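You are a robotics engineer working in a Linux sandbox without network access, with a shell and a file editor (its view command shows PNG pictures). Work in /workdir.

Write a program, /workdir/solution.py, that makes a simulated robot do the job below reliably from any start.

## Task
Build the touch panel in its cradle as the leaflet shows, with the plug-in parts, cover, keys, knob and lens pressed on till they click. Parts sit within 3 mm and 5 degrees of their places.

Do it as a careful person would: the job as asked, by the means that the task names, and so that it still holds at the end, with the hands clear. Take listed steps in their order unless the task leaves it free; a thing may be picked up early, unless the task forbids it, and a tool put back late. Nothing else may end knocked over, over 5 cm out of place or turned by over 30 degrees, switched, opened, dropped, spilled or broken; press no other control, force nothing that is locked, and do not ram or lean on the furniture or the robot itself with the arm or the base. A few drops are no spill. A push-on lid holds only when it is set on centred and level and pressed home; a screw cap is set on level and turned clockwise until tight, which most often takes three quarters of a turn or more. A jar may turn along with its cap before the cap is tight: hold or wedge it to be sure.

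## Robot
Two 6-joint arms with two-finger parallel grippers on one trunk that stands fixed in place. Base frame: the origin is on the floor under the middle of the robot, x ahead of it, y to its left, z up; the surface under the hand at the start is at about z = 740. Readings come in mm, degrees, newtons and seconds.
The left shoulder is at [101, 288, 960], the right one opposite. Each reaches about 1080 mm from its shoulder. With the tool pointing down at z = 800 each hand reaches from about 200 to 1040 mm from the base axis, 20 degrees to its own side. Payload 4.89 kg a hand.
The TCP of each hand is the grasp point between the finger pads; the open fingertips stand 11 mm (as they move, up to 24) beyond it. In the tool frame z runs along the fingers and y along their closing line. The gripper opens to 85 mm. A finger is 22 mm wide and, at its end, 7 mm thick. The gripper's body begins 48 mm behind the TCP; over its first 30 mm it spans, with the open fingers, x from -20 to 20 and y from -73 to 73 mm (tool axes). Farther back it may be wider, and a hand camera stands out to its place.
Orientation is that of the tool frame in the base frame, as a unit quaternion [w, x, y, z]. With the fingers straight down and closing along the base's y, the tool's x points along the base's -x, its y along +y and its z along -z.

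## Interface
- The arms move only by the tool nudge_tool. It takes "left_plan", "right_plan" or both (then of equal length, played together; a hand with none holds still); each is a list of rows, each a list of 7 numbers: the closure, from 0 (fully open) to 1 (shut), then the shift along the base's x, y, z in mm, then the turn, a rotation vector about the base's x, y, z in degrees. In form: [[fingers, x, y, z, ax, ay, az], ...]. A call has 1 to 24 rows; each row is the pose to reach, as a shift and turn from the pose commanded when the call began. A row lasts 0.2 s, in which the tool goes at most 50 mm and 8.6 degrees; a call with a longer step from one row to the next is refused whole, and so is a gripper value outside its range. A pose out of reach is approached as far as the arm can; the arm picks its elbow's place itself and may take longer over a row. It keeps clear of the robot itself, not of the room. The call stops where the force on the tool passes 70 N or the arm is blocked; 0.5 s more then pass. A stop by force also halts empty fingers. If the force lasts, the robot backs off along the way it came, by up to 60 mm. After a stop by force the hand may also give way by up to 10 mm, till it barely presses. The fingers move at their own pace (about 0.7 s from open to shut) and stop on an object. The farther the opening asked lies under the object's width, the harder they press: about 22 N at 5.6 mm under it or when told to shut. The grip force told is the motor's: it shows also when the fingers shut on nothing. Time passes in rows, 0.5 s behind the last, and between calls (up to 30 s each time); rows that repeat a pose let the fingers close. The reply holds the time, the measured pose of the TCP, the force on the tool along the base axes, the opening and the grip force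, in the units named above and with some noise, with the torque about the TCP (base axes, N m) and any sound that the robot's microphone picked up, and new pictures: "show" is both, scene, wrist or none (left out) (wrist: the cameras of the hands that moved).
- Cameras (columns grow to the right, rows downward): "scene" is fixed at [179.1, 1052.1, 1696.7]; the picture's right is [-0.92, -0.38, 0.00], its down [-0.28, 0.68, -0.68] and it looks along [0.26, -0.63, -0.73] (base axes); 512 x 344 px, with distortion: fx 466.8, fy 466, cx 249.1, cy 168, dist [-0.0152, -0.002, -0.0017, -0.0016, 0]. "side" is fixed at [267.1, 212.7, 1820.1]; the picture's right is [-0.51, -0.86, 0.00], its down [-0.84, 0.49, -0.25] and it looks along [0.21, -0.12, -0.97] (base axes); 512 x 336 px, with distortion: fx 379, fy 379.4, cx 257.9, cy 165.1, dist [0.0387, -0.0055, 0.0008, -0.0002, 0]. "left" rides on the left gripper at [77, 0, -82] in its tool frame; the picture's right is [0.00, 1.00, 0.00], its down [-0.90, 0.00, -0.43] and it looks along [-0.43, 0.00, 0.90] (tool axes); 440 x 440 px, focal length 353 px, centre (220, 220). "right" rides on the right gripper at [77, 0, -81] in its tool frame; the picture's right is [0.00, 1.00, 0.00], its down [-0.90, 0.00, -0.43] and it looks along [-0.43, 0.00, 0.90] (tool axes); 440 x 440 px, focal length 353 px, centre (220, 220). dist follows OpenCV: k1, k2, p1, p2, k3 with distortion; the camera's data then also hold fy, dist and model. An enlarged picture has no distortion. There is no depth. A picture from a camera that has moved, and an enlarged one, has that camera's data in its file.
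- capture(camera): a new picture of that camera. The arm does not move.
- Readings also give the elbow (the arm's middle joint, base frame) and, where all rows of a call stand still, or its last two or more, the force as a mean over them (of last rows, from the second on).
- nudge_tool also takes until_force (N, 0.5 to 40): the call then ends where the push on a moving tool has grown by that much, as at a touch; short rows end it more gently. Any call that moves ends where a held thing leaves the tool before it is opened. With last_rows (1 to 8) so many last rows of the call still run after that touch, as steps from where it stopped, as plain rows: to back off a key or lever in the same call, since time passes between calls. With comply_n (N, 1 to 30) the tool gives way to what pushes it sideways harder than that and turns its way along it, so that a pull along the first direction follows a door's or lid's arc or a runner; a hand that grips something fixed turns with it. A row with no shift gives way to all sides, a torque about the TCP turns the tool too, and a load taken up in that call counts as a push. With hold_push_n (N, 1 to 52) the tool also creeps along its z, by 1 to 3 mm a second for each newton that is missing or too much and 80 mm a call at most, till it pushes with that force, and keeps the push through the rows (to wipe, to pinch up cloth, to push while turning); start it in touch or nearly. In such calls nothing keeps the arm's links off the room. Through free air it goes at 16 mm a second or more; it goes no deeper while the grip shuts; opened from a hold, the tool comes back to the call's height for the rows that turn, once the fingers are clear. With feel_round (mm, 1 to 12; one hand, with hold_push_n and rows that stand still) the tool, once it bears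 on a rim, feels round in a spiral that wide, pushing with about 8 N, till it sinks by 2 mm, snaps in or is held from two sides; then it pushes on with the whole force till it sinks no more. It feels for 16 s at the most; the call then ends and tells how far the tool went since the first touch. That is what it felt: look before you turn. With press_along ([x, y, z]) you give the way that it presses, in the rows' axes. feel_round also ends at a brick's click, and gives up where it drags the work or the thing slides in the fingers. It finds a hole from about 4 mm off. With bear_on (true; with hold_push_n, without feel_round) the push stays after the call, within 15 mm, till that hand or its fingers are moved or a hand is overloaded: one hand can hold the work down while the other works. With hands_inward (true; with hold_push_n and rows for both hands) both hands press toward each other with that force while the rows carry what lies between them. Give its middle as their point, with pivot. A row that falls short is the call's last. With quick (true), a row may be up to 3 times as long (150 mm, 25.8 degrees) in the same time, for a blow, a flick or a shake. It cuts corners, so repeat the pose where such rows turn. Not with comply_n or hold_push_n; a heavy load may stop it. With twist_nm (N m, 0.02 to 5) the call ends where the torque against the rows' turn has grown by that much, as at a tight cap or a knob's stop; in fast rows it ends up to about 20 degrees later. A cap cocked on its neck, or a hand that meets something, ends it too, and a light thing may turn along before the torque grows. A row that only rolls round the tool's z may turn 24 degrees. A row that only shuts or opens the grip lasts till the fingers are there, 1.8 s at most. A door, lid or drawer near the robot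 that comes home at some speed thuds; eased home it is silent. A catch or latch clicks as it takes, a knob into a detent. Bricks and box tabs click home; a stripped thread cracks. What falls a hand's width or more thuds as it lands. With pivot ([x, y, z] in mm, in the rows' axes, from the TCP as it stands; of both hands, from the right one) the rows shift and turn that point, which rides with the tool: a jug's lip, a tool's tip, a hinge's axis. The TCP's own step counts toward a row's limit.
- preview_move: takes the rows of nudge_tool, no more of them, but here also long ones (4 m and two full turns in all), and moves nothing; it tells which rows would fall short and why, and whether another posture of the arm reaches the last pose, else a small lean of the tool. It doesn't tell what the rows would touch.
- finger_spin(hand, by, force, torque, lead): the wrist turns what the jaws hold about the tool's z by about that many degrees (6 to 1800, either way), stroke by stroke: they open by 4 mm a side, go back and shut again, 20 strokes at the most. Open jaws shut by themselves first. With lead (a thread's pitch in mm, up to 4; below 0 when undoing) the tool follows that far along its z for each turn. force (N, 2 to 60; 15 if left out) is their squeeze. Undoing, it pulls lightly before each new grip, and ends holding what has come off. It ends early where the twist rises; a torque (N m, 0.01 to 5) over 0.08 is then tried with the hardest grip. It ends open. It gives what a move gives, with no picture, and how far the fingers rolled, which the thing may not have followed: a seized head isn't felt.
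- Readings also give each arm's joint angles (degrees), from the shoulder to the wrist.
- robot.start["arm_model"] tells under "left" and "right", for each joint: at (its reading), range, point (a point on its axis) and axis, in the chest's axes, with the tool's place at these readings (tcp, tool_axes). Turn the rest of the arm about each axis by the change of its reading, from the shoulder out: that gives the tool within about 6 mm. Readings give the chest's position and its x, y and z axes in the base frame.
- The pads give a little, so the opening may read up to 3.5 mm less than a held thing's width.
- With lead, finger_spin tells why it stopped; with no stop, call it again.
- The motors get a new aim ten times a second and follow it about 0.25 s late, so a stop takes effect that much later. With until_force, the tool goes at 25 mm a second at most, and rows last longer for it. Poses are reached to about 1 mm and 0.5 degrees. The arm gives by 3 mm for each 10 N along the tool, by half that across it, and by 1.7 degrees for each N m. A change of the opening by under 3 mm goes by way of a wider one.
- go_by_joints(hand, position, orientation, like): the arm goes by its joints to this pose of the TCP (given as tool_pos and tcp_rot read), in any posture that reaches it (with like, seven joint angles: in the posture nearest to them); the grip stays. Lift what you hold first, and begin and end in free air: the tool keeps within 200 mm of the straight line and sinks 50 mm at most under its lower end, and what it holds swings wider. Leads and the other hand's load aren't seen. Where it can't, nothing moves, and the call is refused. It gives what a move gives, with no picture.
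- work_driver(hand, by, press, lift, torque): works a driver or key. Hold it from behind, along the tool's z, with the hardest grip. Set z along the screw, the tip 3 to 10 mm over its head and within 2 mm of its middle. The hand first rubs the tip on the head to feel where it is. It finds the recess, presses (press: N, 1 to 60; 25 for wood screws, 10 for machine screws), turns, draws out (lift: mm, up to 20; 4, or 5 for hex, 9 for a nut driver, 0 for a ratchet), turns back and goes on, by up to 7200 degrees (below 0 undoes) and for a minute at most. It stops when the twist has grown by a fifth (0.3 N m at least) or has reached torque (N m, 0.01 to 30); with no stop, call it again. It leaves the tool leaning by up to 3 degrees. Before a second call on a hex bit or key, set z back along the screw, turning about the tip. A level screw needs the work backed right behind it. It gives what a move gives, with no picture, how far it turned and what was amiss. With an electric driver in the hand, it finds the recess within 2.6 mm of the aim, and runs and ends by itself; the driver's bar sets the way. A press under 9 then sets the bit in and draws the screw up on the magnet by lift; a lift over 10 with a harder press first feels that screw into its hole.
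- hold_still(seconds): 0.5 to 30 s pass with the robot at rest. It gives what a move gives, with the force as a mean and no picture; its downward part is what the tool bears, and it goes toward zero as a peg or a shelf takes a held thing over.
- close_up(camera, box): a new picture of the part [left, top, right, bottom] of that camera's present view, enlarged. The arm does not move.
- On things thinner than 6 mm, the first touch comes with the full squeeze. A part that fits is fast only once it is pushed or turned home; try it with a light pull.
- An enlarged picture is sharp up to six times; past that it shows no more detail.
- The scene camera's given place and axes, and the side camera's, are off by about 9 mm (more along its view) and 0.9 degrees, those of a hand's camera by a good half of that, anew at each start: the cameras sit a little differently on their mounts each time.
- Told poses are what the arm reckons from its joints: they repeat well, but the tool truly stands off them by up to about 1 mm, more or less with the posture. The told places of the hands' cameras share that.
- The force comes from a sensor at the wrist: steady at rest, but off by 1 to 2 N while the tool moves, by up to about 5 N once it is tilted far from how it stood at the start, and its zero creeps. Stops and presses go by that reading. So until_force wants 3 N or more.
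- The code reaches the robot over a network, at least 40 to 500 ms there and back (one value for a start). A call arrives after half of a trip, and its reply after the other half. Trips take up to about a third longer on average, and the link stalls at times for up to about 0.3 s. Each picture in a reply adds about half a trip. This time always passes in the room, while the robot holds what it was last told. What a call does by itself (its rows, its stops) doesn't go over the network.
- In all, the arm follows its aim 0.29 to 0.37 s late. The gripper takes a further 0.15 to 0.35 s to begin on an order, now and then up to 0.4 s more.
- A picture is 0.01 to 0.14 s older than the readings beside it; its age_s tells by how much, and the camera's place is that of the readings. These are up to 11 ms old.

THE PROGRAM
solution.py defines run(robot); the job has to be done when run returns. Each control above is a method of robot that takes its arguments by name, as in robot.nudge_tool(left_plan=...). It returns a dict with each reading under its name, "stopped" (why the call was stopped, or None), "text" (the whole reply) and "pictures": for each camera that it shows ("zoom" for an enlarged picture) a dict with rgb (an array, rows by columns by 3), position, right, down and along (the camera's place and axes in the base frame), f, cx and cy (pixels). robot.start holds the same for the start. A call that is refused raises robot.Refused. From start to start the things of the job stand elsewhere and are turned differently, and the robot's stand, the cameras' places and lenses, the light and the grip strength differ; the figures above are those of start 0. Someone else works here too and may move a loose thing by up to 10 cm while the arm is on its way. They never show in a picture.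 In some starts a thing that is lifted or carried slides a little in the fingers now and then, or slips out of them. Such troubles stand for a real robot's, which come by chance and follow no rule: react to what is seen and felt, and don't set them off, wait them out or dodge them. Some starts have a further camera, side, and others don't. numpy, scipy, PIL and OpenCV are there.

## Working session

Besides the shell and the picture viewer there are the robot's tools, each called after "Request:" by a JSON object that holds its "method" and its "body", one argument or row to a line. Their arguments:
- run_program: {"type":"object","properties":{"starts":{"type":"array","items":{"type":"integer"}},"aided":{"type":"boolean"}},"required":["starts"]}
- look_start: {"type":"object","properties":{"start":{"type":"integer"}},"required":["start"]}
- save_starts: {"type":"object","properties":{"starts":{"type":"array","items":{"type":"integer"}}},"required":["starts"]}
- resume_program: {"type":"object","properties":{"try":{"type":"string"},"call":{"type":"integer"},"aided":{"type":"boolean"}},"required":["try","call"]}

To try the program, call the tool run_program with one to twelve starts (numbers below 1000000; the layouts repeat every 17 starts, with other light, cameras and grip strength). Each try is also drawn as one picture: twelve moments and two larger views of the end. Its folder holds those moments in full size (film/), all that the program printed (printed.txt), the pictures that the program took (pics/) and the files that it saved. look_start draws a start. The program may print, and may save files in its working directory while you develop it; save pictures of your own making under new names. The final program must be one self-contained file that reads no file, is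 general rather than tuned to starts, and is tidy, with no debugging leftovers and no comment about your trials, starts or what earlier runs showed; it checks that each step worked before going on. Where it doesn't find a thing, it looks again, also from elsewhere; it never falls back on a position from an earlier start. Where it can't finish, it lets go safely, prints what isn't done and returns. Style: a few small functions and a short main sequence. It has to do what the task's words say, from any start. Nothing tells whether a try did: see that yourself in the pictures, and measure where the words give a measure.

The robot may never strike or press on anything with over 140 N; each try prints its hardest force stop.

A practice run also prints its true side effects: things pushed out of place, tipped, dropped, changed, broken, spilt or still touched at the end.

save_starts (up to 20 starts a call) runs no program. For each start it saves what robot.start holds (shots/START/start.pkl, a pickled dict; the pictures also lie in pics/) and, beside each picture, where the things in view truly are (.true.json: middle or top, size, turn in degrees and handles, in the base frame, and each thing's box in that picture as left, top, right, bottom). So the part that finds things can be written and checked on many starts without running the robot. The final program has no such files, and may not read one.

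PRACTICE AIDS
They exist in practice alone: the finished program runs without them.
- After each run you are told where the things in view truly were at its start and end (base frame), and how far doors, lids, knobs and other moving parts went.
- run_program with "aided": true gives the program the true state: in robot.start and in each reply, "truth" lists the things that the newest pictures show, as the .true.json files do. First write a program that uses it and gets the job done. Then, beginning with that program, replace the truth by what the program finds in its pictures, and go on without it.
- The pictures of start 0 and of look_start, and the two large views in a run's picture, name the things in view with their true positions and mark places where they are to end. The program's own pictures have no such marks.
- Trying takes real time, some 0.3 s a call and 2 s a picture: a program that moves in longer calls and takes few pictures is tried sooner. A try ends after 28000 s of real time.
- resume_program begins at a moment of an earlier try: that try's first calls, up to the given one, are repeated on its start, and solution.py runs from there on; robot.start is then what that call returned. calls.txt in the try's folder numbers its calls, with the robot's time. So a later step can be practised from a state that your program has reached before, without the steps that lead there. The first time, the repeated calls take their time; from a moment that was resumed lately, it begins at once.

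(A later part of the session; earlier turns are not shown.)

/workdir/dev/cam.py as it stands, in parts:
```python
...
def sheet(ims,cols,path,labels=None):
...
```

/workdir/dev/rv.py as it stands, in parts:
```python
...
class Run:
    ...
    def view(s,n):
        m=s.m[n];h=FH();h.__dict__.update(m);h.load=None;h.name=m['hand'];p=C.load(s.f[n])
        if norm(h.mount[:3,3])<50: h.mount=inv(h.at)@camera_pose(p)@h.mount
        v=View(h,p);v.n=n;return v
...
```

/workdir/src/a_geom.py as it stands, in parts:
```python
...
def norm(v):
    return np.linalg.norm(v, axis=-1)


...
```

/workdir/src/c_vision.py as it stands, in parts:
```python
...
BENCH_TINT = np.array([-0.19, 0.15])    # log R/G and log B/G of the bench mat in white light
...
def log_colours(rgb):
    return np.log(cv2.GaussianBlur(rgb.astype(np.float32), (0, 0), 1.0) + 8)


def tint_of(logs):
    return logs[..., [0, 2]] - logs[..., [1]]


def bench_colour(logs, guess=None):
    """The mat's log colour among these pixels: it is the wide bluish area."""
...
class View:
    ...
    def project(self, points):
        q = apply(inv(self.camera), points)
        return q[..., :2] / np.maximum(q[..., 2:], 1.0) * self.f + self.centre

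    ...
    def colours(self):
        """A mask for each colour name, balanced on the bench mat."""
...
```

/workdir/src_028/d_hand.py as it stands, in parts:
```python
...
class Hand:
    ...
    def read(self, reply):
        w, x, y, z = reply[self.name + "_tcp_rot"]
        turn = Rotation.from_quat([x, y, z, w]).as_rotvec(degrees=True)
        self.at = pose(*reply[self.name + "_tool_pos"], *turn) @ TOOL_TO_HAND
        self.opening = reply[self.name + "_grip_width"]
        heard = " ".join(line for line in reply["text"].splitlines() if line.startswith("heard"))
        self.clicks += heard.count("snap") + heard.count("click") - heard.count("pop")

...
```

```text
held [([-0.0, -0.1, -0.0, -0.0, -0.0, -0.0], 0.88), ([-0.0, -0.1, -0.0, -0.0, -0.0, -0.0], 0.88)]
[638 1386s] host [ 0.04  0.33 -0.   -0.    0.    0.  ] 0.77 28
[642 1394s] settled [ 0.62 -0.04 15.24 -0.23  0.09 -0.19]
[643 1399s]    >> heard: snap
[643 1399s] down 5 [ 0.22  0.56  0.44 -0.23  0.09 -0.19] 1
[649 1409s] CHECK knob [ 0.45 -0.2  -0.3  -0.17  0.08 -0.  ] 0.98 0.97
The touch panel is built.
[649 1409s] RESULT 0 0
[650 1415s] real 1553 cpu 155
============================================================================================================================================================================================================================================================================================================================================================================================================================================================================================================================================================================================================================================================================================================================================================================================================================================================================================================================================================================================================================================================================================================================================================================================================================================================================================================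====================================================================================================================================================================================================================================================================================================================================================================================================================================================================================================================================================================================================================================================================================================================================================================
[649] RESULT 0 0
[650] real 1553 cpu 155

start 361: the program ran to its end; ended at 1575 s after 735 calls; force stops 0; side effects: none; picture: runs/036_start361/film.png
truly, at the start (base frame, mm): back shell middle [573.0, 318.0, 761.0], turned -90.0 degrees; circuit board middle [401.0, 355.0, 747.0], turned -109.0 degrees; spacer middle [468.0, 241.0, 751.0], turned -75.0 degrees; display carrier middle [380.0, -135.0, 746.0], turned -90.0 degrees; display module middle [613.0, 475.0, 743.0], turned -21.0 degrees; cover glass middle [546.0, -308.0, 748.0], turned 1.0 degrees; relay middle [325.0, 215.0, 748.0], turned -28.0 degrees; relay middle [295.0, 137.0, 748.0], turned 51.0 degrees; terminal block middle [251.0, 120.0, 748.0], turned -132.0 degrees; buzzer middle [573.0, 93.0, 747.0], turned 160.0 degrees; front cover middle [508.0, -157.0, 768.0], turned -96.0 degrees; green key cap middle [213.0, -32.0, 748.0], turned 41.0 degrees; yellow key cap middle [314.0, -26.0, 748.0], turned -56.0 degrees; blue key cap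 middle [321.0, -302.0, 748.0], turned -108.0 degrees; red key cap middle [332.0, 18.0, 748.0], turned 147.0 degrees; rotary knob middle [274.0, 22.0, 748.0], turned -127.0 degrees
truly, at the end (base frame, mm): back shell middle [460.0, 100.0, 771.0], turned -90.0 degrees; circuit board middle [461.0, 99.0, 767.0], turned -90.0 degrees; spacer middle [503.0, 28.0, 773.0], turned -16.0 degrees; display carrier middle [460.0, 100.0, 790.0], turned -90.0 degrees; display module middle [475.0, 112.0, 790.0], turned -90.0 degrees; cover glass middle [474.0, 112.0, 795.0], turned 90.0 degrees; relay middle [480.0, 143.0, 770.0], turned -90.0 degrees; relay middle [442.0, 143.0, 770.0], turned 90.0 degrees; terminal block middle [442.0, 53.0, 770.0], turned -90.0 degrees; buzzer middle [480.0, 53.0, 769.0], turned 145.0 degrees; front cover middle [460.0, 100.0, 786.0], turned -90.0 degrees; green key cap middle [427.0, 154.0, 804.0], turned 91.0 degrees; yellow key cap middle [427.0, 124.0, 804.0], turned -90.0 degrees; blue key cap middle [427.0, 94.0, 804.0], turned -90.0 degrees; red key cap middle [427.0, 64.0, 804.0], turned 90.0 degrees; rotary knob middle [474.0, 36.0, 811.0], turned -143.0 degrees
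34 1569s] CHECK knob [ 0.21 -0.74 -1.19 -0.36 -0.05 -0.  ] 0.97 0.97
The touch panel is built.
[734 1569s] RESULT 0 0
[735 1575s]    >> head pan, tilt: [11.4, 59.7]
[735 1575s] real 1621 cpu 168
================================================================================================================================================================================================================================================================================================================================================================================================================================================================================================================================================================================================================================================================================================================================================================================================================================================================================================================================================================================================================================================================================================================================================================================================================================================================================================================================================================================================================================================================================================================================================================================================================================================================================================================================================================================================================================================================================================================================================================================================================================================================================
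[197] SETBACK it doesn't lie there any more
[371] SETBACK it slipped in the fingers
[372] LOST display carrier (446.4 60.6 818.3 yaw -89.7 tilt 0.5) 1.2
[443] SETBACK it slipped in the fingers
[444] LOST display module (511.3 210.1 817.8 yaw -70.7 tilt 0.1) 42.5
[734] RESULT 0 0
[735] real 1621 cpu 168

start 436: the program ran to its end; ended at 1825 s after 805 calls; force stops 0; side effects: none; picture: runs/036_start436/film.png
truly, at the start (base frame, mm): back shell middle [626.0, 280.0, 761.0], turned -77.0 degrees; circuit board middle [474.0, 298.0, 747.0], turned -89.0 degrees; spacer middle [416.0, 110.0, 751.0], turned -55.0 degrees; spacer middle [383.0, 94.0, 751.0], turned 123.0 degrees; spacer middle [427.0, 67.0, 751.0], turned -119.0 degrees; spacer middle [454.0, 177.0, 751.0], turned 171.0 degrees; display carrier middle [469.0, -168.0, 746.0], turned -89.0 degrees; display module middle [496.0, 450.0, 746.0], turned 3.0 degrees; cover glass middle [636.0, -371.0, 748.0], turned 6.0 degrees; relay middle [346.0, 196.0, 748.0], turned 39.0 degrees; relay middle [404.0, 459.0, 748.0], turned 137.0 degrees; terminal block middle [666.0, -75.0, 748.0], turned -40.0 degrees; buzzer middle [427.0, -42.0, 747.0], turned -73.0 degrees; front cover middle [620.0, -201.0, 768.0], turned -88.0 degrees; green key cap middle [462.0, -433.0, 748.0], turned 7.0 degrees; yellow key cap middle [429.0, 23.0, 748.0], turned -57.0 degrees
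truly, at the end (base frame, mm): back shell middle [560.0, 50.0, 771.0], turned -90.0 degrees; circuit board middle [561.0, 50.0, 767.0], turned -90.0 degrees; spacer middle [518.0, 122.0, 773.0], turned 25.0 degrees; spacer middle [603.0, -22.0, 773.0], turned 77.0 degrees; spacer middle [518.0, -22.0, 773.0], turned -160.0 degrees; spacer middle [602.0, 122.0, 773.0], turned -173.0 degrees; display carrier middle [561.0, 50.0, 790.0], turned -90.0 degrees; display module middle [575.0, 62.0, 790.0], turned -90.0 degrees; cover glass middle [575.0, 62.0, 795.0], turned 90.0 degrees; relay middle [542.0, 94.0, 770.0], turned -90.0 degrees; relay middle [580.0, 94.0, 770.0], turned 90.0 degrees; terminal block middle [542.0, 4.0, 770.0], turned -90.0 degrees; buzzer middle [580.0, 4.0, 769.0], turned -57.0 degrees; front cover middle [560.0, 50.0, 786.0], turned -90.0 degrees; green key cap middle [527.0, 104.0, 804.0], turned 90.0 degrees; yellow key cap middle [527.0, 74.0, 804.0], turned -90.0 degrees
0.02]
[797 1807s] down 5 [-0.21 -0.19  7.99  0.25  0.28  0.02] 0
[798 1811s]    >> heard: snap
[798 1811s] down 8 [-0.11  0.01  0.39  0.25  0.12  0.02] 1
[804 1819s] CHECK knob [-0.26 -0.13 -0.5   0.06 -0.17  0.  ] 0.98 0.98
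The touch panel is built.
[804 1819s] RESULT 0 0
[805 1825s] real 1887 cpu 221
================================================================================================================================================================================================================================================================================================================================================================================================================================================================================================================================================================================================================================================================================================================================================================================================================================================================================================================================================================================================================================================================================================================================================================================================================================================================================================================================================================================================================================================================================================================================================================================================================================================================================================================================================================================================================================================================================================================================================================================================================================================================================
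[161] SETBACK it slipped in the fingers
[162] LOST circuit board (473.7 298.4 818.4 yaw -89.0 tilt 0.1) 12.0
[342] SETBACK the fingers didn't close on it
[804] RESULT 0 0
[805] real 1887 cpu 221

start 427: the program ran to its end; ended at 1091 s after 641 calls; force stops 0; side effects: none; picture: runs/036_start427/film.png
truly, at the start (base frame, mm): back shell middle [759.0, 278.0, 761.0], turned 92.0 degrees; circuit board middle [584.0, 271.0, 747.0], turned 79.0 degrees; spacer middle [581.0, 406.0, 751.0], turned 9.0 degrees; spacer middle [674.0, 191.0, 751.0], turned 166.0 degrees; spacer middle [787.0, 22.0, 751.0], turned 98.0 degrees; spacer middle [572.0, 126.0, 751.0], turned -64.0 degrees; display carrier middle [582.0, -223.0, 746.0], turned -95.0 degrees; display module middle [727.0, 447.0, 751.0], turned -6.0 degrees; cover glass middle [690.0, -348.0, 749.0], turned -1.0 degrees; relay middle [734.0, -79.0, 748.0], turned 174.0 degrees; relay middle [620.0, -90.0, 748.0], turned 14.0 degrees; terminal block middle [774.0, -60.0, 748.0], turned 124.0 degrees; buzzer middle [543.0, -14.0, 747.0], turned -134.0 degrees; front cover middle [731.0, -209.0, 768.0], turned -97.0 degrees; green key cap middle [477.0, 9.0, 748.0], turned 130.0 degrees; yellow key cap middle [441.0, -245.0, 748.0], turned 119.0 degrees
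truly, at the end (base frame, mm): back shell middle [660.0, 50.0, 771.0], turned 90.0 degrees; circuit board middle [660.0, 50.0, 767.0], turned -90.0 degrees; spacer middle [702.0, 122.0, 773.0], turned -6.0 degrees; spacer middle [618.0, -22.0, 773.0], turned 97.0 degrees; spacer middle [618.0, 122.0, 773.0], turned -78.0 degrees; display carrier middle [660.0, 50.0, 790.0], turned -90.0 degrees; display module middle [675.0, 63.0, 790.0], turned -90.0 degrees; cover glass middle [674.0, 62.0, 795.0], turned 90.0 degrees; relay middle [679.0, 94.0, 770.0], turned -90.0 degrees; relay middle [641.0, 94.0, 770.0], turned -90.0 degrees; terminal block middle [642.0, 4.0, 770.0], turned 90.0 degrees; buzzer middle [680.0, 4.0, 769.0], turned -89.0 degrees; front cover middle [660.0, 50.0, 786.0], turned -90.0 degrees; green key cap middle [627.0, 104.0, 804.0], turned 90.0 degrees; yellow key cap middle [627.0, 74.0, 804.0], turned 90.0 degrees; blue key cap middle [627.0, 44.0, 804.0], turned -90.0 degrees
s] held [([-0.0, -0.1, -0.1, -0.0, -0.0, 0.0], 0.82), ([-0.0, -0.1, -0.1, -0.0, -0.0, 0.0], 0.83)]
[631 1070s] host [-0.28  0.5  -0.01  0.   -0.   -0.  ] 0.4 12
[633 1073s] settled [-0.21 -0.1  16.14  0.13  0.21 -0.02]
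[634 1078s]    >> heard: snap
[634 1078s] down 5 [-0.11  0.1   0.44  0.21  0.13 -0.02] 1
[640 1086s] CHECK knob [ 0.1  -0.38 -0.78 -0.21 -0.34 -0.  ] 0.94 0.94
The touch panel is built.
[640 1086s] RESULT 0 0
[641 1091s] real 1294 cpu 135
================================================================================================================================================================================================================================================================================================================================================================================================================================================================================================================================================================================================================================================================================================================================================================================================================================================================================================================================================================================================================================================================================================================================================================================================================================================================================================================================================================================================================================================================================================================================================================================================================================================================================================================================================================================================================================================================================================================================================================================================================================================================================
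[640] RESULT 0 0
[641] real 1294 cpu 135

start 383: the program ran to its end; ended at 2225 s after 1054 calls; force stops 0; side effects: none; picture: runs/036_start383/film.png
truly, at the start (base frame, mm): back shell middle [672.0, 389.0, 761.0], turned -94.0 degrees; circuit board middle [537.0, 387.0, 747.0], turned -88.0 degrees; spacer middle [408.0, 284.0, 751.0], turned 148.0 degrees; spacer middle [412.0, 179.0, 751.0], turned 146.0 degrees; spacer middle [591.0, -33.0, 751.0], turned -19.0 degrees; spacer middle [461.0, 179.0, 751.0], turned -119.0 degrees; display carrier middle [518.0, -89.0, 746.0], turned -91.0 degrees; display module middle [681.0, 553.0, 751.0], turned -3.0 degrees; cover glass middle [715.0, -280.0, 746.0], turned 11.0 degrees; relay middle [453.0, 329.0, 748.0], turned -75.0 degrees; relay middle [489.0, 139.0, 748.0], turned -168.0 degrees; terminal block middle [393.0, 346.0, 748.0], turned 171.0 degrees; buzzer middle [560.0, -276.0, 747.0], turned -176.0 degrees; front cover middle [689.0, -74.0, 768.0], turned -94.0 degrees; green key cap middle [552.0, -318.0, 748.0], turned 82.0 degrees; yellow key cap middle [579.0, -217.0, 748.0], turned 103.0 degrees
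truly, at the end (base frame, mm): back shell middle [610.0, 150.0, 771.0], turned -90.0 degrees; circuit board middle [611.0, 150.0, 767.0], turned -90.0 degrees; spacer middle [569.0, 78.0, 773.0], turned 72.0 degrees; spacer middle [653.0, 222.0, 773.0], turned 24.0 degrees; display carrier middle [611.0, 150.0, 790.0], turned -90.0 degrees; display module middle [625.0, 161.0, 790.0], turned -90.0 degrees; cover glass middle [625.0, 161.0, 795.0], turned 90.0 degrees; relay middle [592.0, 194.0, 770.0], turned -90.0 degrees; relay middle [630.0, 194.0, 770.0], turned 90.0 degrees; terminal block middle [592.0, 104.0, 770.0], turned -90.0 degrees; buzzer middle [630.0, 104.0, 769.0], turned -60.0 degrees; front cover middle [610.0, 150.0, 786.0], turned -90.0 degrees; green key cap middle [577.0, 204.0, 804.0], turned 90.0 degrees; yellow key cap middle [577.0, 174.0, 804.0], turned 90.0 degrees; blue key cap middle [483.0, -290.0, 748.0], turned -171.0 degrees; red key cap middle [464.0, 76.0, 748.0], turned 84.0 degrees
220s] leads blue key cap [(0.54, [353.0, -424.0]), (0.5, [804.0, -504.0]), (0.35, [482.0, -289.0])]
Stopped at the blue key cap: it isn't in sight. Not done: blue key cap, red key cap, lens, knob.
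[1053 2220s] RESULT 4 0
[1054 2225s] real 2398 cpu 402
================================================================================================================================================================================================================================================================================================================================================================================================================================================================================================================================================================================================================================================================================================================================================================================================================================================================================================================================================================================================================================================================================================================================================================================================================================================================================================================================================================================================================================================================================================================================================================================================================================================================================================================================================================================================================================================================================================================================================================================================================================================================================
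[139] SETBACK it slipped in the fingers
[140] LOST buzzer (628.8 103.9 809.6 yaw 0.1 tilt 0.2) 1.2
[758] SETBACK it slipped in the fingers
[759] LOST front cover (646.0 48.7 817.9 yaw -91.9 tilt 0.3) 0.0
[1053] RESULT 4 0
[1054] real 2398 cpu 402

start 328: the program ran to its end; ended at 1495 s after 714 calls; force stops 0; side effects: none; picture: runs/036_start328/film.png
truly, at the start (base frame, mm): back shell middle [760.0, 283.0, 761.0], turned -95.0 degrees; circuit board middle [630.0, 285.0, 747.0], turned -90.0 degrees; spacer middle [538.0, 121.0, 751.0], turned -84.0 degrees; spacer middle [496.0, 212.0, 751.0], turned 27.0 degrees; spacer middle [507.0, 345.0, 751.0], turned 147.0 degrees; spacer middle [668.0, -311.0, 751.0], turned 130.0 degrees; display carrier middle [616.0, -159.0, 746.0], turned -91.0 degrees; display module middle [747.0, 443.0, 751.0], turned -6.0 degrees; cover glass middle [745.0, -388.0, 747.0], turned 24.0 degrees; relay middle [474.0, -103.0, 748.0], turned 117.0 degrees; relay middle [531.0, 44.0, 748.0], turned 95.0 degrees; terminal block middle [838.0, 153.0, 748.0], turned -148.0 degrees; buzzer middle [535.0, 218.0, 747.0], turned 144.0 degrees; front cover middle [846.0, -251.0, 768.0], turned -178.0 degrees; green key cap middle [543.0, 169.0, 748.0], turned -173.0 degrees; yellow key cap middle [507.0, -305.0, 748.0], turned -103.0 degrees
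truly, at the end (base frame, mm): back shell middle [710.0, 50.0, 771.0], turned -90.0 degrees; circuit board middle [710.0, 50.0, 767.0], turned -90.0 degrees; spacer middle [669.0, -23.0, 773.0], turned -99.0 degrees; spacer middle [669.0, 122.0, 773.0], turned 58.0 degrees; spacer middle [753.0, 122.0, 773.0], turned -167.0 degrees; spacer middle [753.0, -22.0, 773.0], turned 130.0 degrees; display carrier middle [711.0, 50.0, 790.0], turned -90.0 degrees; display module middle [725.0, 62.0, 790.0], turned -90.0 degrees; cover glass middle [725.0, 61.0, 795.0], turned 90.0 degrees; relay middle [691.0, 94.0, 770.0], turned -89.0 degrees; relay middle [729.0, 94.0, 770.0], turned 90.0 degrees; terminal block middle [691.0, 4.0, 770.0], turned 91.0 degrees; buzzer middle [729.0, 4.0, 769.0], turned 144.0 degrees; front cover middle [710.0, 50.0, 786.0], turned -90.0 degrees; green key cap middle [677.0, 104.0, 804.0], turned -180.0 degrees; yellow key cap middle [677.0, 74.0, 804.0], turned -90.0 degrees
 down 5 [-0.19 -0.21  0.65  0.32  0.09 -0.12] 1
[713 1489s] CHECK knob [-0.42  0.1   0.13  0.04 -0.03 -0.  ] 0.95 0.91
The touch panel is built.
[713 1489s] RESULT 0 0
[714 1495s] real 1556 cpu 180
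================================================================================================================================================================================================================================================================================================================================================================================================================================================================================================================================================================================================================================================================================================================================================================================================================================================================================================================================================================================================================================================================================================================================================================================================================================================================================================================================================================================================================================================================================================================================================================================================================================================================================================================================================================================================================================================================================================================================================================================================================================================================================
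[234] SETBACK it doesn't lie there any more
[457] SETBACK it slipped in the fingers
[458] LOST cover glass (743.8 -387.4 823.2 yaw 23.8 tilt 7.3) 42.2
[482] SETBACK it slipped in the fingers
[483] LOST cover glass (749.6 -384.6 822.2 yaw -157.2 tilt 8.0) 42.2
[713] RESULT 0 0
[714] real 1556 cpu 180

start 378: the program ran to its end; ended at 1125 s after 666 calls; force stops 0; side effects: none; picture: runs/036_start378/film.png
truly, at the start (base frame, mm): back shell middle [573.0, 318.0, 761.0], turned -90.0 degrees; circuit board middle [401.0, 355.0, 747.0], turned -109.0 degrees; spacer middle [568.0, 2.0, 751.0], turned -78.0 degrees; spacer middle [622.0, 42.0, 751.0], turned -130.0 degrees; spacer middle [468.0, 241.0, 751.0], turned -75.0 degrees; spacer middle [581.0, 43.0, 751.0], turned -31.0 degrees; display carrier middle [380.0, -135.0, 746.0], turned -90.0 degrees; display module middle [613.0, 475.0, 743.0], turned -21.0 degrees; cover glass middle [546.0, -308.0, 748.0], turned 1.0 degrees; relay middle [325.0, 215.0, 748.0], turned -28.0 degrees; relay middle [295.0, 137.0, 748.0], turned 51.0 degrees; terminal block middle [251.0, 120.0, 748.0], turned -132.0 degrees; buzzer middle [573.0, 93.0, 747.0], turned 160.0 degrees; front cover middle [508.0, -157.0, 768.0], turned -96.0 degrees; green key cap middle [213.0, -32.0, 748.0], turned 41.0 degrees; yellow key cap middle [314.0, -26.0, 748.0], turned -56.0 degrees
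truly, at the end (base frame, mm): back shell middle [460.0, 100.0, 771.0], turned -90.0 degrees; circuit board middle [460.0, 101.0, 767.0], turned -90.0 degrees; spacer middle [502.0, 29.0, 773.0], turned -32.0 degrees; spacer middle [418.0, 28.0, 773.0], turned -102.0 degrees; spacer middle [418.0, 172.0, 773.0], turned -45.0 degrees; spacer middle [502.0, 172.0, 773.0], turned 0.0 degrees; display carrier middle [460.0, 100.0, 790.0], turned -90.0 degrees; display module middle [473.0, 112.0, 790.0], turned -90.0 degrees; cover glass middle [474.0, 113.0, 795.0], turned 90.0 degrees; relay middle [479.0, 145.0, 770.0], turned -90.0 degrees; relay middle [441.0, 145.0, 770.0], turned 89.0 degrees; terminal block middle [441.0, 55.0, 770.0], turned -91.0 degrees; buzzer middle [479.0, 55.0, 769.0], turned 144.0 degrees; front cover middle [460.0, 100.0, 786.0], turned -90.0 degrees; green key cap middle [427.0, 154.0, 804.0], turned 90.0 degrees; yellow key cap middle [427.0, 124.0, 804.0], turned -90.0 degrees
0.0], 0.89), ([0.0, 0.0, 0.1, 0.0, -0.0, -0.0], 0.89)]
[654 1099s] host [ 0.57 -0.7   0.01 -0.    0.   -0.  ] 0.9 28
[658 1106s] settled [-0.22 -0.03 15.61 -0.2  -0.01  0.04]
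[659 1111s]    >> heard: snap
[659 1111s] down 5 [-0.12 -0.03  0.31 -0.03  0.15  0.04] 1
[665 1119s] CHECK knob [ 0.79 -0.78  0.17 -0.12 -0.01  0.  ] 0.96 0.96
The touch panel is built.
[665 1119s] RESULT 0 0
[666 1125s] real 1384 cpu 166
================================================================================================================================================================================================================================================================================================================================================================================================================================================================================================================================================================================================================================================================================================================================================================================================================================================================================================================================================================================================================================================================================================================================================================================================================================================================================================================================================================================================================================================================================================================================================================================================================================================================================================================================================================================================================================================================================================================================================================================================================================================================================
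[439] SETBACK it doesn't lie there any more
[665] RESULT 0 0
[666] real 1384 cpu 166

start 321: the program ran to its end; ended at 1523 s after 677 calls; force stops 0; side effects: none; picture: runs/036_start321/film.png
truly, at the start (base frame, mm): back shell middle [633.0, 405.0, 761.0], turned -80.0 degrees; circuit board middle [465.0, 386.0, 747.0], turned -90.0 degrees; spacer middle [707.0, 85.0, 751.0], turned -35.0 degrees; spacer middle [665.0, 155.0, 751.0], turned 126.0 degrees; spacer middle [452.0, 176.0, 751.0], turned -138.0 degrees; spacer middle [364.0, 274.0, 751.0], turned 143.0 degrees; display carrier middle [410.0, -315.0, 746.0], turned -65.0 degrees; display module middle [539.0, 581.0, 748.0], turned 13.0 degrees; cover glass middle [677.0, -284.0, 746.0], turned 6.0 degrees; relay middle [485.0, 517.0, 748.0], turned 102.0 degrees; relay middle [464.0, 1.0, 748.0], turned 159.0 degrees; terminal block middle [396.0, 165.0, 748.0], turned 64.0 degrees; buzzer middle [403.0, 35.0, 747.0], turned -99.0 degrees; front cover middle [633.0, -67.0, 768.0], turned 21.0 degrees; green key cap middle [423.0, -59.0, 748.0], turned 140.0 degrees; yellow key cap middle [438.0, 63.0, 748.0], turned 164.0 degrees
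truly, at the end (base frame, mm): back shell middle [560.0, 150.0, 771.0], turned -90.0 degrees; circuit board middle [560.0, 149.0, 767.0], turned -90.0 degrees; spacer middle [602.0, 78.0, 773.0], turned -35.0 degrees; spacer middle [602.0, 221.0, 773.0], turned 125.0 degrees; spacer middle [518.0, 222.0, 773.0], turned -143.0 degrees; display carrier middle [560.0, 149.0, 790.0], turned -90.0 degrees; display module middle [575.0, 161.0, 790.0], turned -90.0 degrees; cover glass middle [575.0, 161.0, 795.0], turned 90.0 degrees; relay middle [579.0, 193.0, 770.0], turned 90.0 degrees; relay middle [541.0, 193.0, 770.0], turned 90.0 degrees; terminal block middle [541.0, 103.0, 770.0], turned -90.0 degrees; buzzer middle [579.0, 103.0, 769.0], turned -39.0 degrees; front cover middle [560.0, 150.0, 786.0], turned -90.0 degrees; green key cap middle [527.0, 203.0, 804.0], turned 89.0 degrees; yellow key cap middle [527.0, 173.0, 804.0], turned 90.0 degrees; blue key cap middle [527.0, 143.0, 804.0], turned 180.0 degrees
3s] held [([-0.0, -0.0, -0.0, 0.0, 0.0, -0.0], 0.88), ([-0.0, -0.0, -0.0, 0.0, 0.0, -0.0], 0.88)]
[665 1493s] host [ 0.27  0.55 -0.   -0.   -0.    0.  ] 0.93 28
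[669 1502s] settled [ 0.31 -0.63 16.1  -0.34 -0.3  -0.07]
[670 1507s]    >> heard: snap
[670 1507s] down 5 [ 0.11  0.17  0.5  -0.26 -0.22 -0.07] 1
[676 1517s] CHECK knob [ 0.61 -0.29 -0.18 -0.15 -0.17 -0.  ] 0.92 0.92
The touch panel is built.
[676 1517s] RESULT 0 0
[677 1523s] real 1565 cpu 164
================================================================================================================================================================================================================================================================================================================================================================================================================================================================================================================================================================================================================================================================================================================================================================================================================================================================================================================================================================================================================================================================================================================================================================================================================================================================================================================================================================================================================================================================================================================================================================================================================================================================================================================================================================================================================================================================================================================================================================================================================================================================================
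[676] RESULT 0 0
[677] real 1565 cpu 164

start 369: the program did not end by itself; ended at 745 s after 465 calls; force stops 0; side effects: none; picture: runs/036_start369/film.png
truly, at the start (base frame, mm): back shell middle [526.0, 301.0, 761.0], turned -83.0 degrees; circuit board middle [388.0, 283.0, 747.0], turned -94.0 degrees; spacer middle [312.0, -69.0, 751.0], turned -134.0 degrees; spacer middle [277.0, 220.0, 751.0], turned 127.0 degrees; spacer middle [593.0, 77.0, 751.0], turned 155.0 degrees; display carrier middle [366.0, -191.0, 746.0], turned -89.0 degrees; display module middle [490.0, 450.0, 751.0], turned 0.0 degrees; cover glass middle [529.0, -346.0, 749.0], turned -1.0 degrees; relay middle [312.0, 14.0, 748.0], turned -152.0 degrees; relay middle [239.0, -181.0, 748.0], turned 57.0 degrees; terminal block middle [292.0, 65.0, 748.0], turned -130.0 degrees; buzzer middle [601.0, -9.0, 747.0], turned -21.0 degrees; front cover middle [511.0, -204.0, 768.0], turned -98.0 degrees; green key cap middle [323.0, -304.0, 748.0], turned 99.0 degrees; yellow key cap middle [249.0, -315.0, 748.0], turned -58.0 degrees; blue key cap middle [310.0, -394.0, 748.0], turned -66.0 degrees
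truly, at the end (base frame, mm): back shell middle [460.0, 50.0, 771.0], turned -90.0 degrees; circuit board middle [461.0, 49.0, 767.0], turned -90.0 degrees; spacer middle [502.0, 121.0, 773.0], turned -134.0 degrees; spacer middle [419.0, 122.0, 773.0], turned 126.0 degrees; spacer middle [503.0, -22.0, 773.0], turned 156.0 degrees; display carrier middle [461.0, 50.0, 790.0], turned -90.0 degrees; display module middle [524.0, 178.0, 749.0], turned -4.0 degrees; cover glass middle [529.0, -346.0, 749.0], turned -1.0 degrees; relay middle [479.0, 94.0, 770.0], turned -89.0 degrees; relay middle [441.0, 93.0, 770.0], turned 89.0 degrees; terminal block middle [442.0, 3.0, 770.0], turned 90.0 degrees; buzzer middle [480.0, 4.0, 769.0], turned -66.0 degrees; front cover middle [511.0, -204.0, 768.0], turned -98.0 degrees; green key cap middle [323.0, -304.0, 748.0], turned 99.0 degrees; yellow key cap middle [249.0, -315.0, 748.0], turned -58.0 degrees; blue key cap middle [310.0, -394.0, 748.0], turned -66.0 degrees
play carrier [(0.92, [366.3, -191.6])]
[394 609s] grasp right 1.25 (333.2 -187.3 768.2 yaw 91.2 tilt 0.0) (427.6 54.8 811.5 yaw 89.9 tilt 0.1) 14 0
[396 614s] hover [-0.76  0.39 -0.14 -0.    0.    0.13] 0.96 0.96
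[398 619s] gripped 14.0 14 [ 0.23 -0.37  0.41 -0.41  0.08  0.07]
[399 619s] ref [ 0.41  0.13 -0.    0.   -0.    0.09] 0.91
[402 622s] held [([-0.0, -0.0, -0.1, 0.0, 0.4, -0.1], 0.94), ([-0.0, -0.0, -0.1, 0.0, 0.4, -0.1], 0.94)]
[404 626s] held [([-0.1, -0.0, -0.0, 0.2, 0.5, -0.1], 0.93), ([-0.1, -0.0, -0.0, 0.2, 0.5, -0.1], 0.93)]
[406 628s] held [([-0.1, -0.0, -0.0, 0.2, 0.5, -0.1], 0.93), ([-0.1, -0.0, -0.0, 0.2, 0.5, -0.1], 0.93)]
[406 628s] host [ 0.07 -0.48  0.    0.    0.    0.02] 0.82 79
[410 633s] settled [-0.11  0.05 14.65  0.25  0.15  0.22]
[411 637s] down 5 [ 0.09  0.25 -0.05  0.    0.07  0.22] 0
[417 643s] CHECK display carrier [-0.22  0.16 -0.11  0.16 -0.13  0.17] 0.94 0.55
[417 643s] ===== display module
[417 643s] leads display module [(0.86, [495.0, 450.0]), (0.53, [513.0, -279.0]), (0.48, [677.0, -84.0]), (0.44, [637.0, -626.0]), (0.41, [514.0, -147.0]), (0.38, [582.0, -167.0]), (0.36, [497.0, -265.0])]
[421 657s] inspect display module [(0.71, [494.4, 450.6])]
[430 671s] poses display module [(23.5, 0.87, 0, 1), (23.5, 0.87, 0, 1), (23.5, 0.87, 0, 1), (20.6, 0.76, 2, 1), (20.0, 0.74, 2, 1), (18.5, 0.7, 3, 1)]
[430 671s] study display module 0.87 (489.9 449.8 748.3 yaw -0.1 tilt 0.0) 8.5
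[431 671s] grasp left 0.42 (489.9 449.8 769.0 yaw -0.1 tilt 0.0) (474.0 61.8 807.3 yaw -89.9 tilt 0.0) 54 0
[434 684s] hover [-0.32  0.2   0.06  0.   -0.   -0.06] 0.95 0.91
[436 689s] gripped 54.1 54 [ 0.1   0.11 -0.23  0.23  0.23  0.1 ]
[437 689s] ref [-0.69 -0.01  0.   -0.    0.   -0.01] 0.91
[440 692s] held [([-0.0, -0.0, -0.0, -0.2, 0.0, -0.0], 0.93), ([-0.0, -0.0, -0.0, -0.2, 0.0, -0.0], 0.93)]
[441 696s]    >> stopped in row 16 (left hand): the held thing left the tool; the commanded pose is now the measured one
[441 696s] SETBACK it slipped in the fingers
[442 698s] LOST display module (476.8 145.3 818.0 yaw -70.9 tilt 0.1) 42.4
[454 713s] poses display module [(2.9, 0.11, 11, 1), (2.8, 0.1, 11, 1), (2.6, 0.1, 11, 1), (2.5, 0.09, 13, 1), (2.3, 0.09, 7, 1), (2.3, 0.09, 10, 1)]
[454 713s] study display module 0.11 (474.8 153.8 785.4 yaw -74.2 tilt 10.9) 36.0
[464 740s] search (476.8 145.3 769.9 yaw -70.9 tilt 0.0)
[464 740s] leads display module [(0.72, [529.0, 177.0]), (0.58, [411.0, 109.0]), (0.38, [268.0, -145.0]), (0.34, [485.0, 456.0])]

start 388: the program ran to its end; ended at 1109 s after 664 calls; force stops 0; side effects: none; picture: runs/036_start388/film.png
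truly, at the start (base frame, mm): back shell middle [734.0, 360.0, 761.0], turned -92.0 degrees; circuit board middle [586.0, 323.0, 747.0], turned 104.0 degrees; spacer middle [806.0, 13.0, 751.0], turned -163.0 degrees; spacer middle [806.0, 89.0, 751.0], turned 59.0 degrees; spacer middle [473.0, 152.0, 751.0], turned 165.0 degrees; spacer middle [802.0, 141.0, 751.0], turned -129.0 degrees; display carrier middle [528.0, -353.0, 746.0], turned 1.0 degrees; display module middle [755.0, 531.0, 749.0], turned 9.0 degrees; cover glass middle [780.0, -270.0, 746.0], turned -11.0 degrees; relay middle [541.0, 482.0, 748.0], turned -47.0 degrees; relay middle [445.0, 242.0, 748.0], turned 126.0 degrees; terminal block middle [451.0, 44.0, 748.0], turned -60.0 degrees; buzzer middle [442.0, 337.0, 747.0], turned -177.0 degrees; front cover middle [625.0, -104.0, 768.0], turned -179.0 degrees; green key cap middle [541.0, 93.0, 748.0], turned 63.0 degrees; yellow key cap middle [543.0, 42.0, 748.0], turned 163.0 degrees
truly, at the end (base frame, mm): back shell middle [660.0, 100.0, 771.0], turned -90.0 degrees; circuit board middle [660.0, 99.0, 767.0], turned -90.0 degrees; spacer middle [618.0, 27.0, 773.0], turned -149.0 degrees; spacer middle [702.0, 28.0, 773.0], turned 59.0 degrees; spacer middle [618.0, 172.0, 773.0], turned -151.0 degrees; spacer middle [702.0, 172.0, 773.0], turned -100.0 degrees; display carrier middle [660.0, 100.0, 790.0], turned -90.0 degrees; display module middle [674.0, 112.0, 790.0], turned -90.0 degrees; cover glass middle [674.0, 112.0, 795.0], turned 90.0 degrees; relay middle [679.0, 143.0, 770.0], turned -90.0 degrees; relay middle [641.0, 143.0, 770.0], turned 90.0 degrees; terminal block middle [641.0, 53.0, 770.0], turned -90.0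 degrees; buzzer middle [679.0, 53.0, 769.0], turned -102.0 degrees; front cover middle [660.0, 100.0, 786.0], turned -90.0 degrees; green key cap middle [627.0, 154.0, 804.0], turned 0.0 degrees; yellow key cap middle [627.0, 124.0, 804.0], turned 90.0 degrees
.0, -0.0], 0.92), ([-0.0, 0.0, 0.1, 0.0, -0.0, -0.0], 0.92)]
[655 1090s] host [-0.01  0.36 -0.   -0.   -0.    0.  ] 0.73 28
[656 1092s] settled [-0.12 -0.27 15.48  0.06 -0.08  0.06]
[657 1097s]    >> heard: snap
[657 1097s] down 5 [0.48 0.23 0.18 0.06 0.08 0.06] 1
[663 1104s] CHECK knob [ 0.45 -0.3  -0.52 -0.34 -0.29 -0.  ] 0.96 0.96
The touch panel is built.
[663 1104s] RESULT 0 0
[664 1108s] real 1352 cpu 160
===========================================================================================================================================================================================================================================================================================================================================================================================================================================================================================================================================================================================================================================================================================================================================================================================================================================================================================================================================================================================================================================================================================================================================================================================================================================================================================================================================================================================================================================================================================================================================================================================================================================================================================================================================================================================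=====================================================================================================================================================================================================================================================================================
[76] SETBACK it doesn't lie there any more
[663] RESULT 0 0
[664] real 1352 cpu 160
```

```bash
cd /workdir && awk '/===== blue/{p=1} p' runs/036_start383/printed.txt | grep -v poses | cut -c1-200 | head -50
```

```text
[879 1916s] ===== blue key cap
[879 1916s] leads blue key cap [(0.97, [483.0, -290.0]), (0.69, [477.0, -19.0]), (0.66, [553.0, -19.0]), (0.47, [805.0, -504.0]), (0.42, [475.0, -155.0]), (0.38, [470.0, -80.0]), (0.33, [551.0, -166.0
[882 1923s] inspect blue key cap []
[892 1944s] search (482.7 -289.7 740.0 yaw 7.0 tilt 0.0)
[892 1944s] leads blue key cap [(0.89, [483.0, -290.0]), (0.48, [461.0, -503.0]), (0.44, [346.0, -402.0]), (0.33, [363.0, -449.0]), (0.33, [541.0, -502.0]), (0.32, [680.0, -504.0]), (0.29, [632.0, -50
[896 1956s] inspect blue key cap []
[899 1959s] inspect blue key cap []
[903 1967s] inspect blue key cap [(0.19, [511.6, -506.0]), (0.17, [534.1, -506.0]), (0.17, [491.5, -505.9])]
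[906 1971s] inspect blue key cap []
[909 1976s] inspect blue key cap []
[913 1985s] inspect blue key cap []
[916 1988s] inspect blue key cap []
[919 1991s] inspect blue key cap []
[941 2030s] leads blue key cap [(0.59, [655.0, -511.0]), (0.55, [783.0, -509.0]), (0.54, [629.0, -514.0]), (0.51, [747.0, -514.0]), (0.49, [484.0, -289.0]), (0.47, [723.0, -503.0])]
[945 2041s] inspect blue key cap []
[954 2058s] search (782.6 -509.1 740.0 yaw 6.3 tilt 0.0)
[954 2058s] leads blue key cap [(0.61, [766.0, -505.0]), (0.53, [656.0, -505.0]), (0.51, [574.0, -502.0]), (0.51, [992.0, -505.0]), (0.5, [658.0, -911.0]), (0.48, [781.0, -506.0]), (0.38, [701.0, -505
[957 2062s] inspect blue key cap []
[960 2066s] inspect blue key cap []
[963 2068s] inspect blue key cap []
[966 2072s] inspect blue key cap []
[969 2076s] inspect blue key cap []
[972 2079s] inspect blue key cap []
[993 2115s] leads blue key cap [(0.96, [483.0, -290.0]), (0.59, [581.0, -506.0]), (0.53, [727.0, -507.0]), (0.51, [545.0, -505.0]), (0.37, [433.0, -505.0]), (0.33, [348.0, -121.0]), (0.32, [347.0, 732
[997 2126s] inspect blue key cap []
[1006 2142s] search (482.6 -290.0 740.0 yaw 8.2 tilt 0.0)
[1006 2142s] leads blue key cap [(0.91, [483.0, -289.0]), (0.49, [460.0, -504.0]), (0.48, [347.0, -403.0]), (0.41, [361.0, -452.0]), (0.32, [674.0, -505.0]), (0.31, [538.0, -506.0]), (0.29, [476.0, -5
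[1009 2148s] inspect blue key cap []
[1012 2151s] inspect blue key cap []
[1015 2155s] inspect blue key cap []
[1018 2158s] inspect blue key cap []
[1021 2161s] inspect blue key cap []
[1024 2164s] inspect blue key cap []
[1027 2167s] inspect blue key cap []
[1031 2178s] inspect blue key cap []
[1053 2220s] leads blue key cap [(0.54, [353.0, -424.0]), (0.5, [804.0, -504.0]), (0.35, [482.0, -289.0])]
Stopped at the blue key cap: it isn't in sight. Not done: blue key cap, red key cap, lens, knob.
[1053 2220s] RESULT 4 0
[1054 2225s] real 2398 cpu 402
========================================================================================================================================================================================================
[139] SETBACK it slipped in the fingers
[140] LOST buzzer (628.8 103.9 809.6 yaw 0.1 tilt 0.2) 1.2
[758] SETBACK it slipped in the fingers
[759] LOST front cover (646.0 48.7 817.9 yaw -91.9 tilt 0.3) 0.0
[1053] RESULT 4 0
[1054] real 2398 cpu 402
```

```bash
cd /workdir && cat > /tmp/a.py <<'P'
exec(open('/workdir/dev/rv.py').read().split("if __name__")[0])
r=Run('036_start383');ims=[]
for n in (882,892,997):
    v=r.view(n);logs=log_colours(v.rgb);b=bench_colour(logs,v.hand.mat)
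    u=v.project(np.array([483,-290,756.])).astype(int);t=tint_of(logs[u[1],u[0]]-b)+BENCH_TINT
    print(n,v.rgb.shape,'mat',(np.exp(v.hand.mat)-8).round(),'bench',(np.exp(b)-8).round(),'median',np.median(v.rgb.reshape(-1,3),0),'key',v.rgb[u[1],u[0]],norm(t).round(2),np.degrees(np.arctan2(t[1],t[0])).round())
    ims+=[cv2.resize(x,(260,260),interpolation=cv2.INTER_AREA) for x in (v.rgb,np.dstack([v.colours['white'],v.colours['blue'],v.colours['bench']]).astype(np.uint8)*255)]
C.sheet(ims,6,'view/s.png')
P
python3 /tmp/a.py
```

```text
882 (440, 440, 3) mat [136. 178. 216.] bench [149. 195. 238.] median [149. 195. 238.] key [ 78 140 254] 0.71 132.0
892 (440, 440, 3) mat [136. 178. 216.] bench [142. 185. 225.] median [141. 182. 217.] key [109 160 254] 0.51 127.0
997 (440, 440, 3) mat [138. 179. 219.] bench [157. 205. 250.] median [157. 205. 250.] key [ 94 155 254] 0.59 134.0
```

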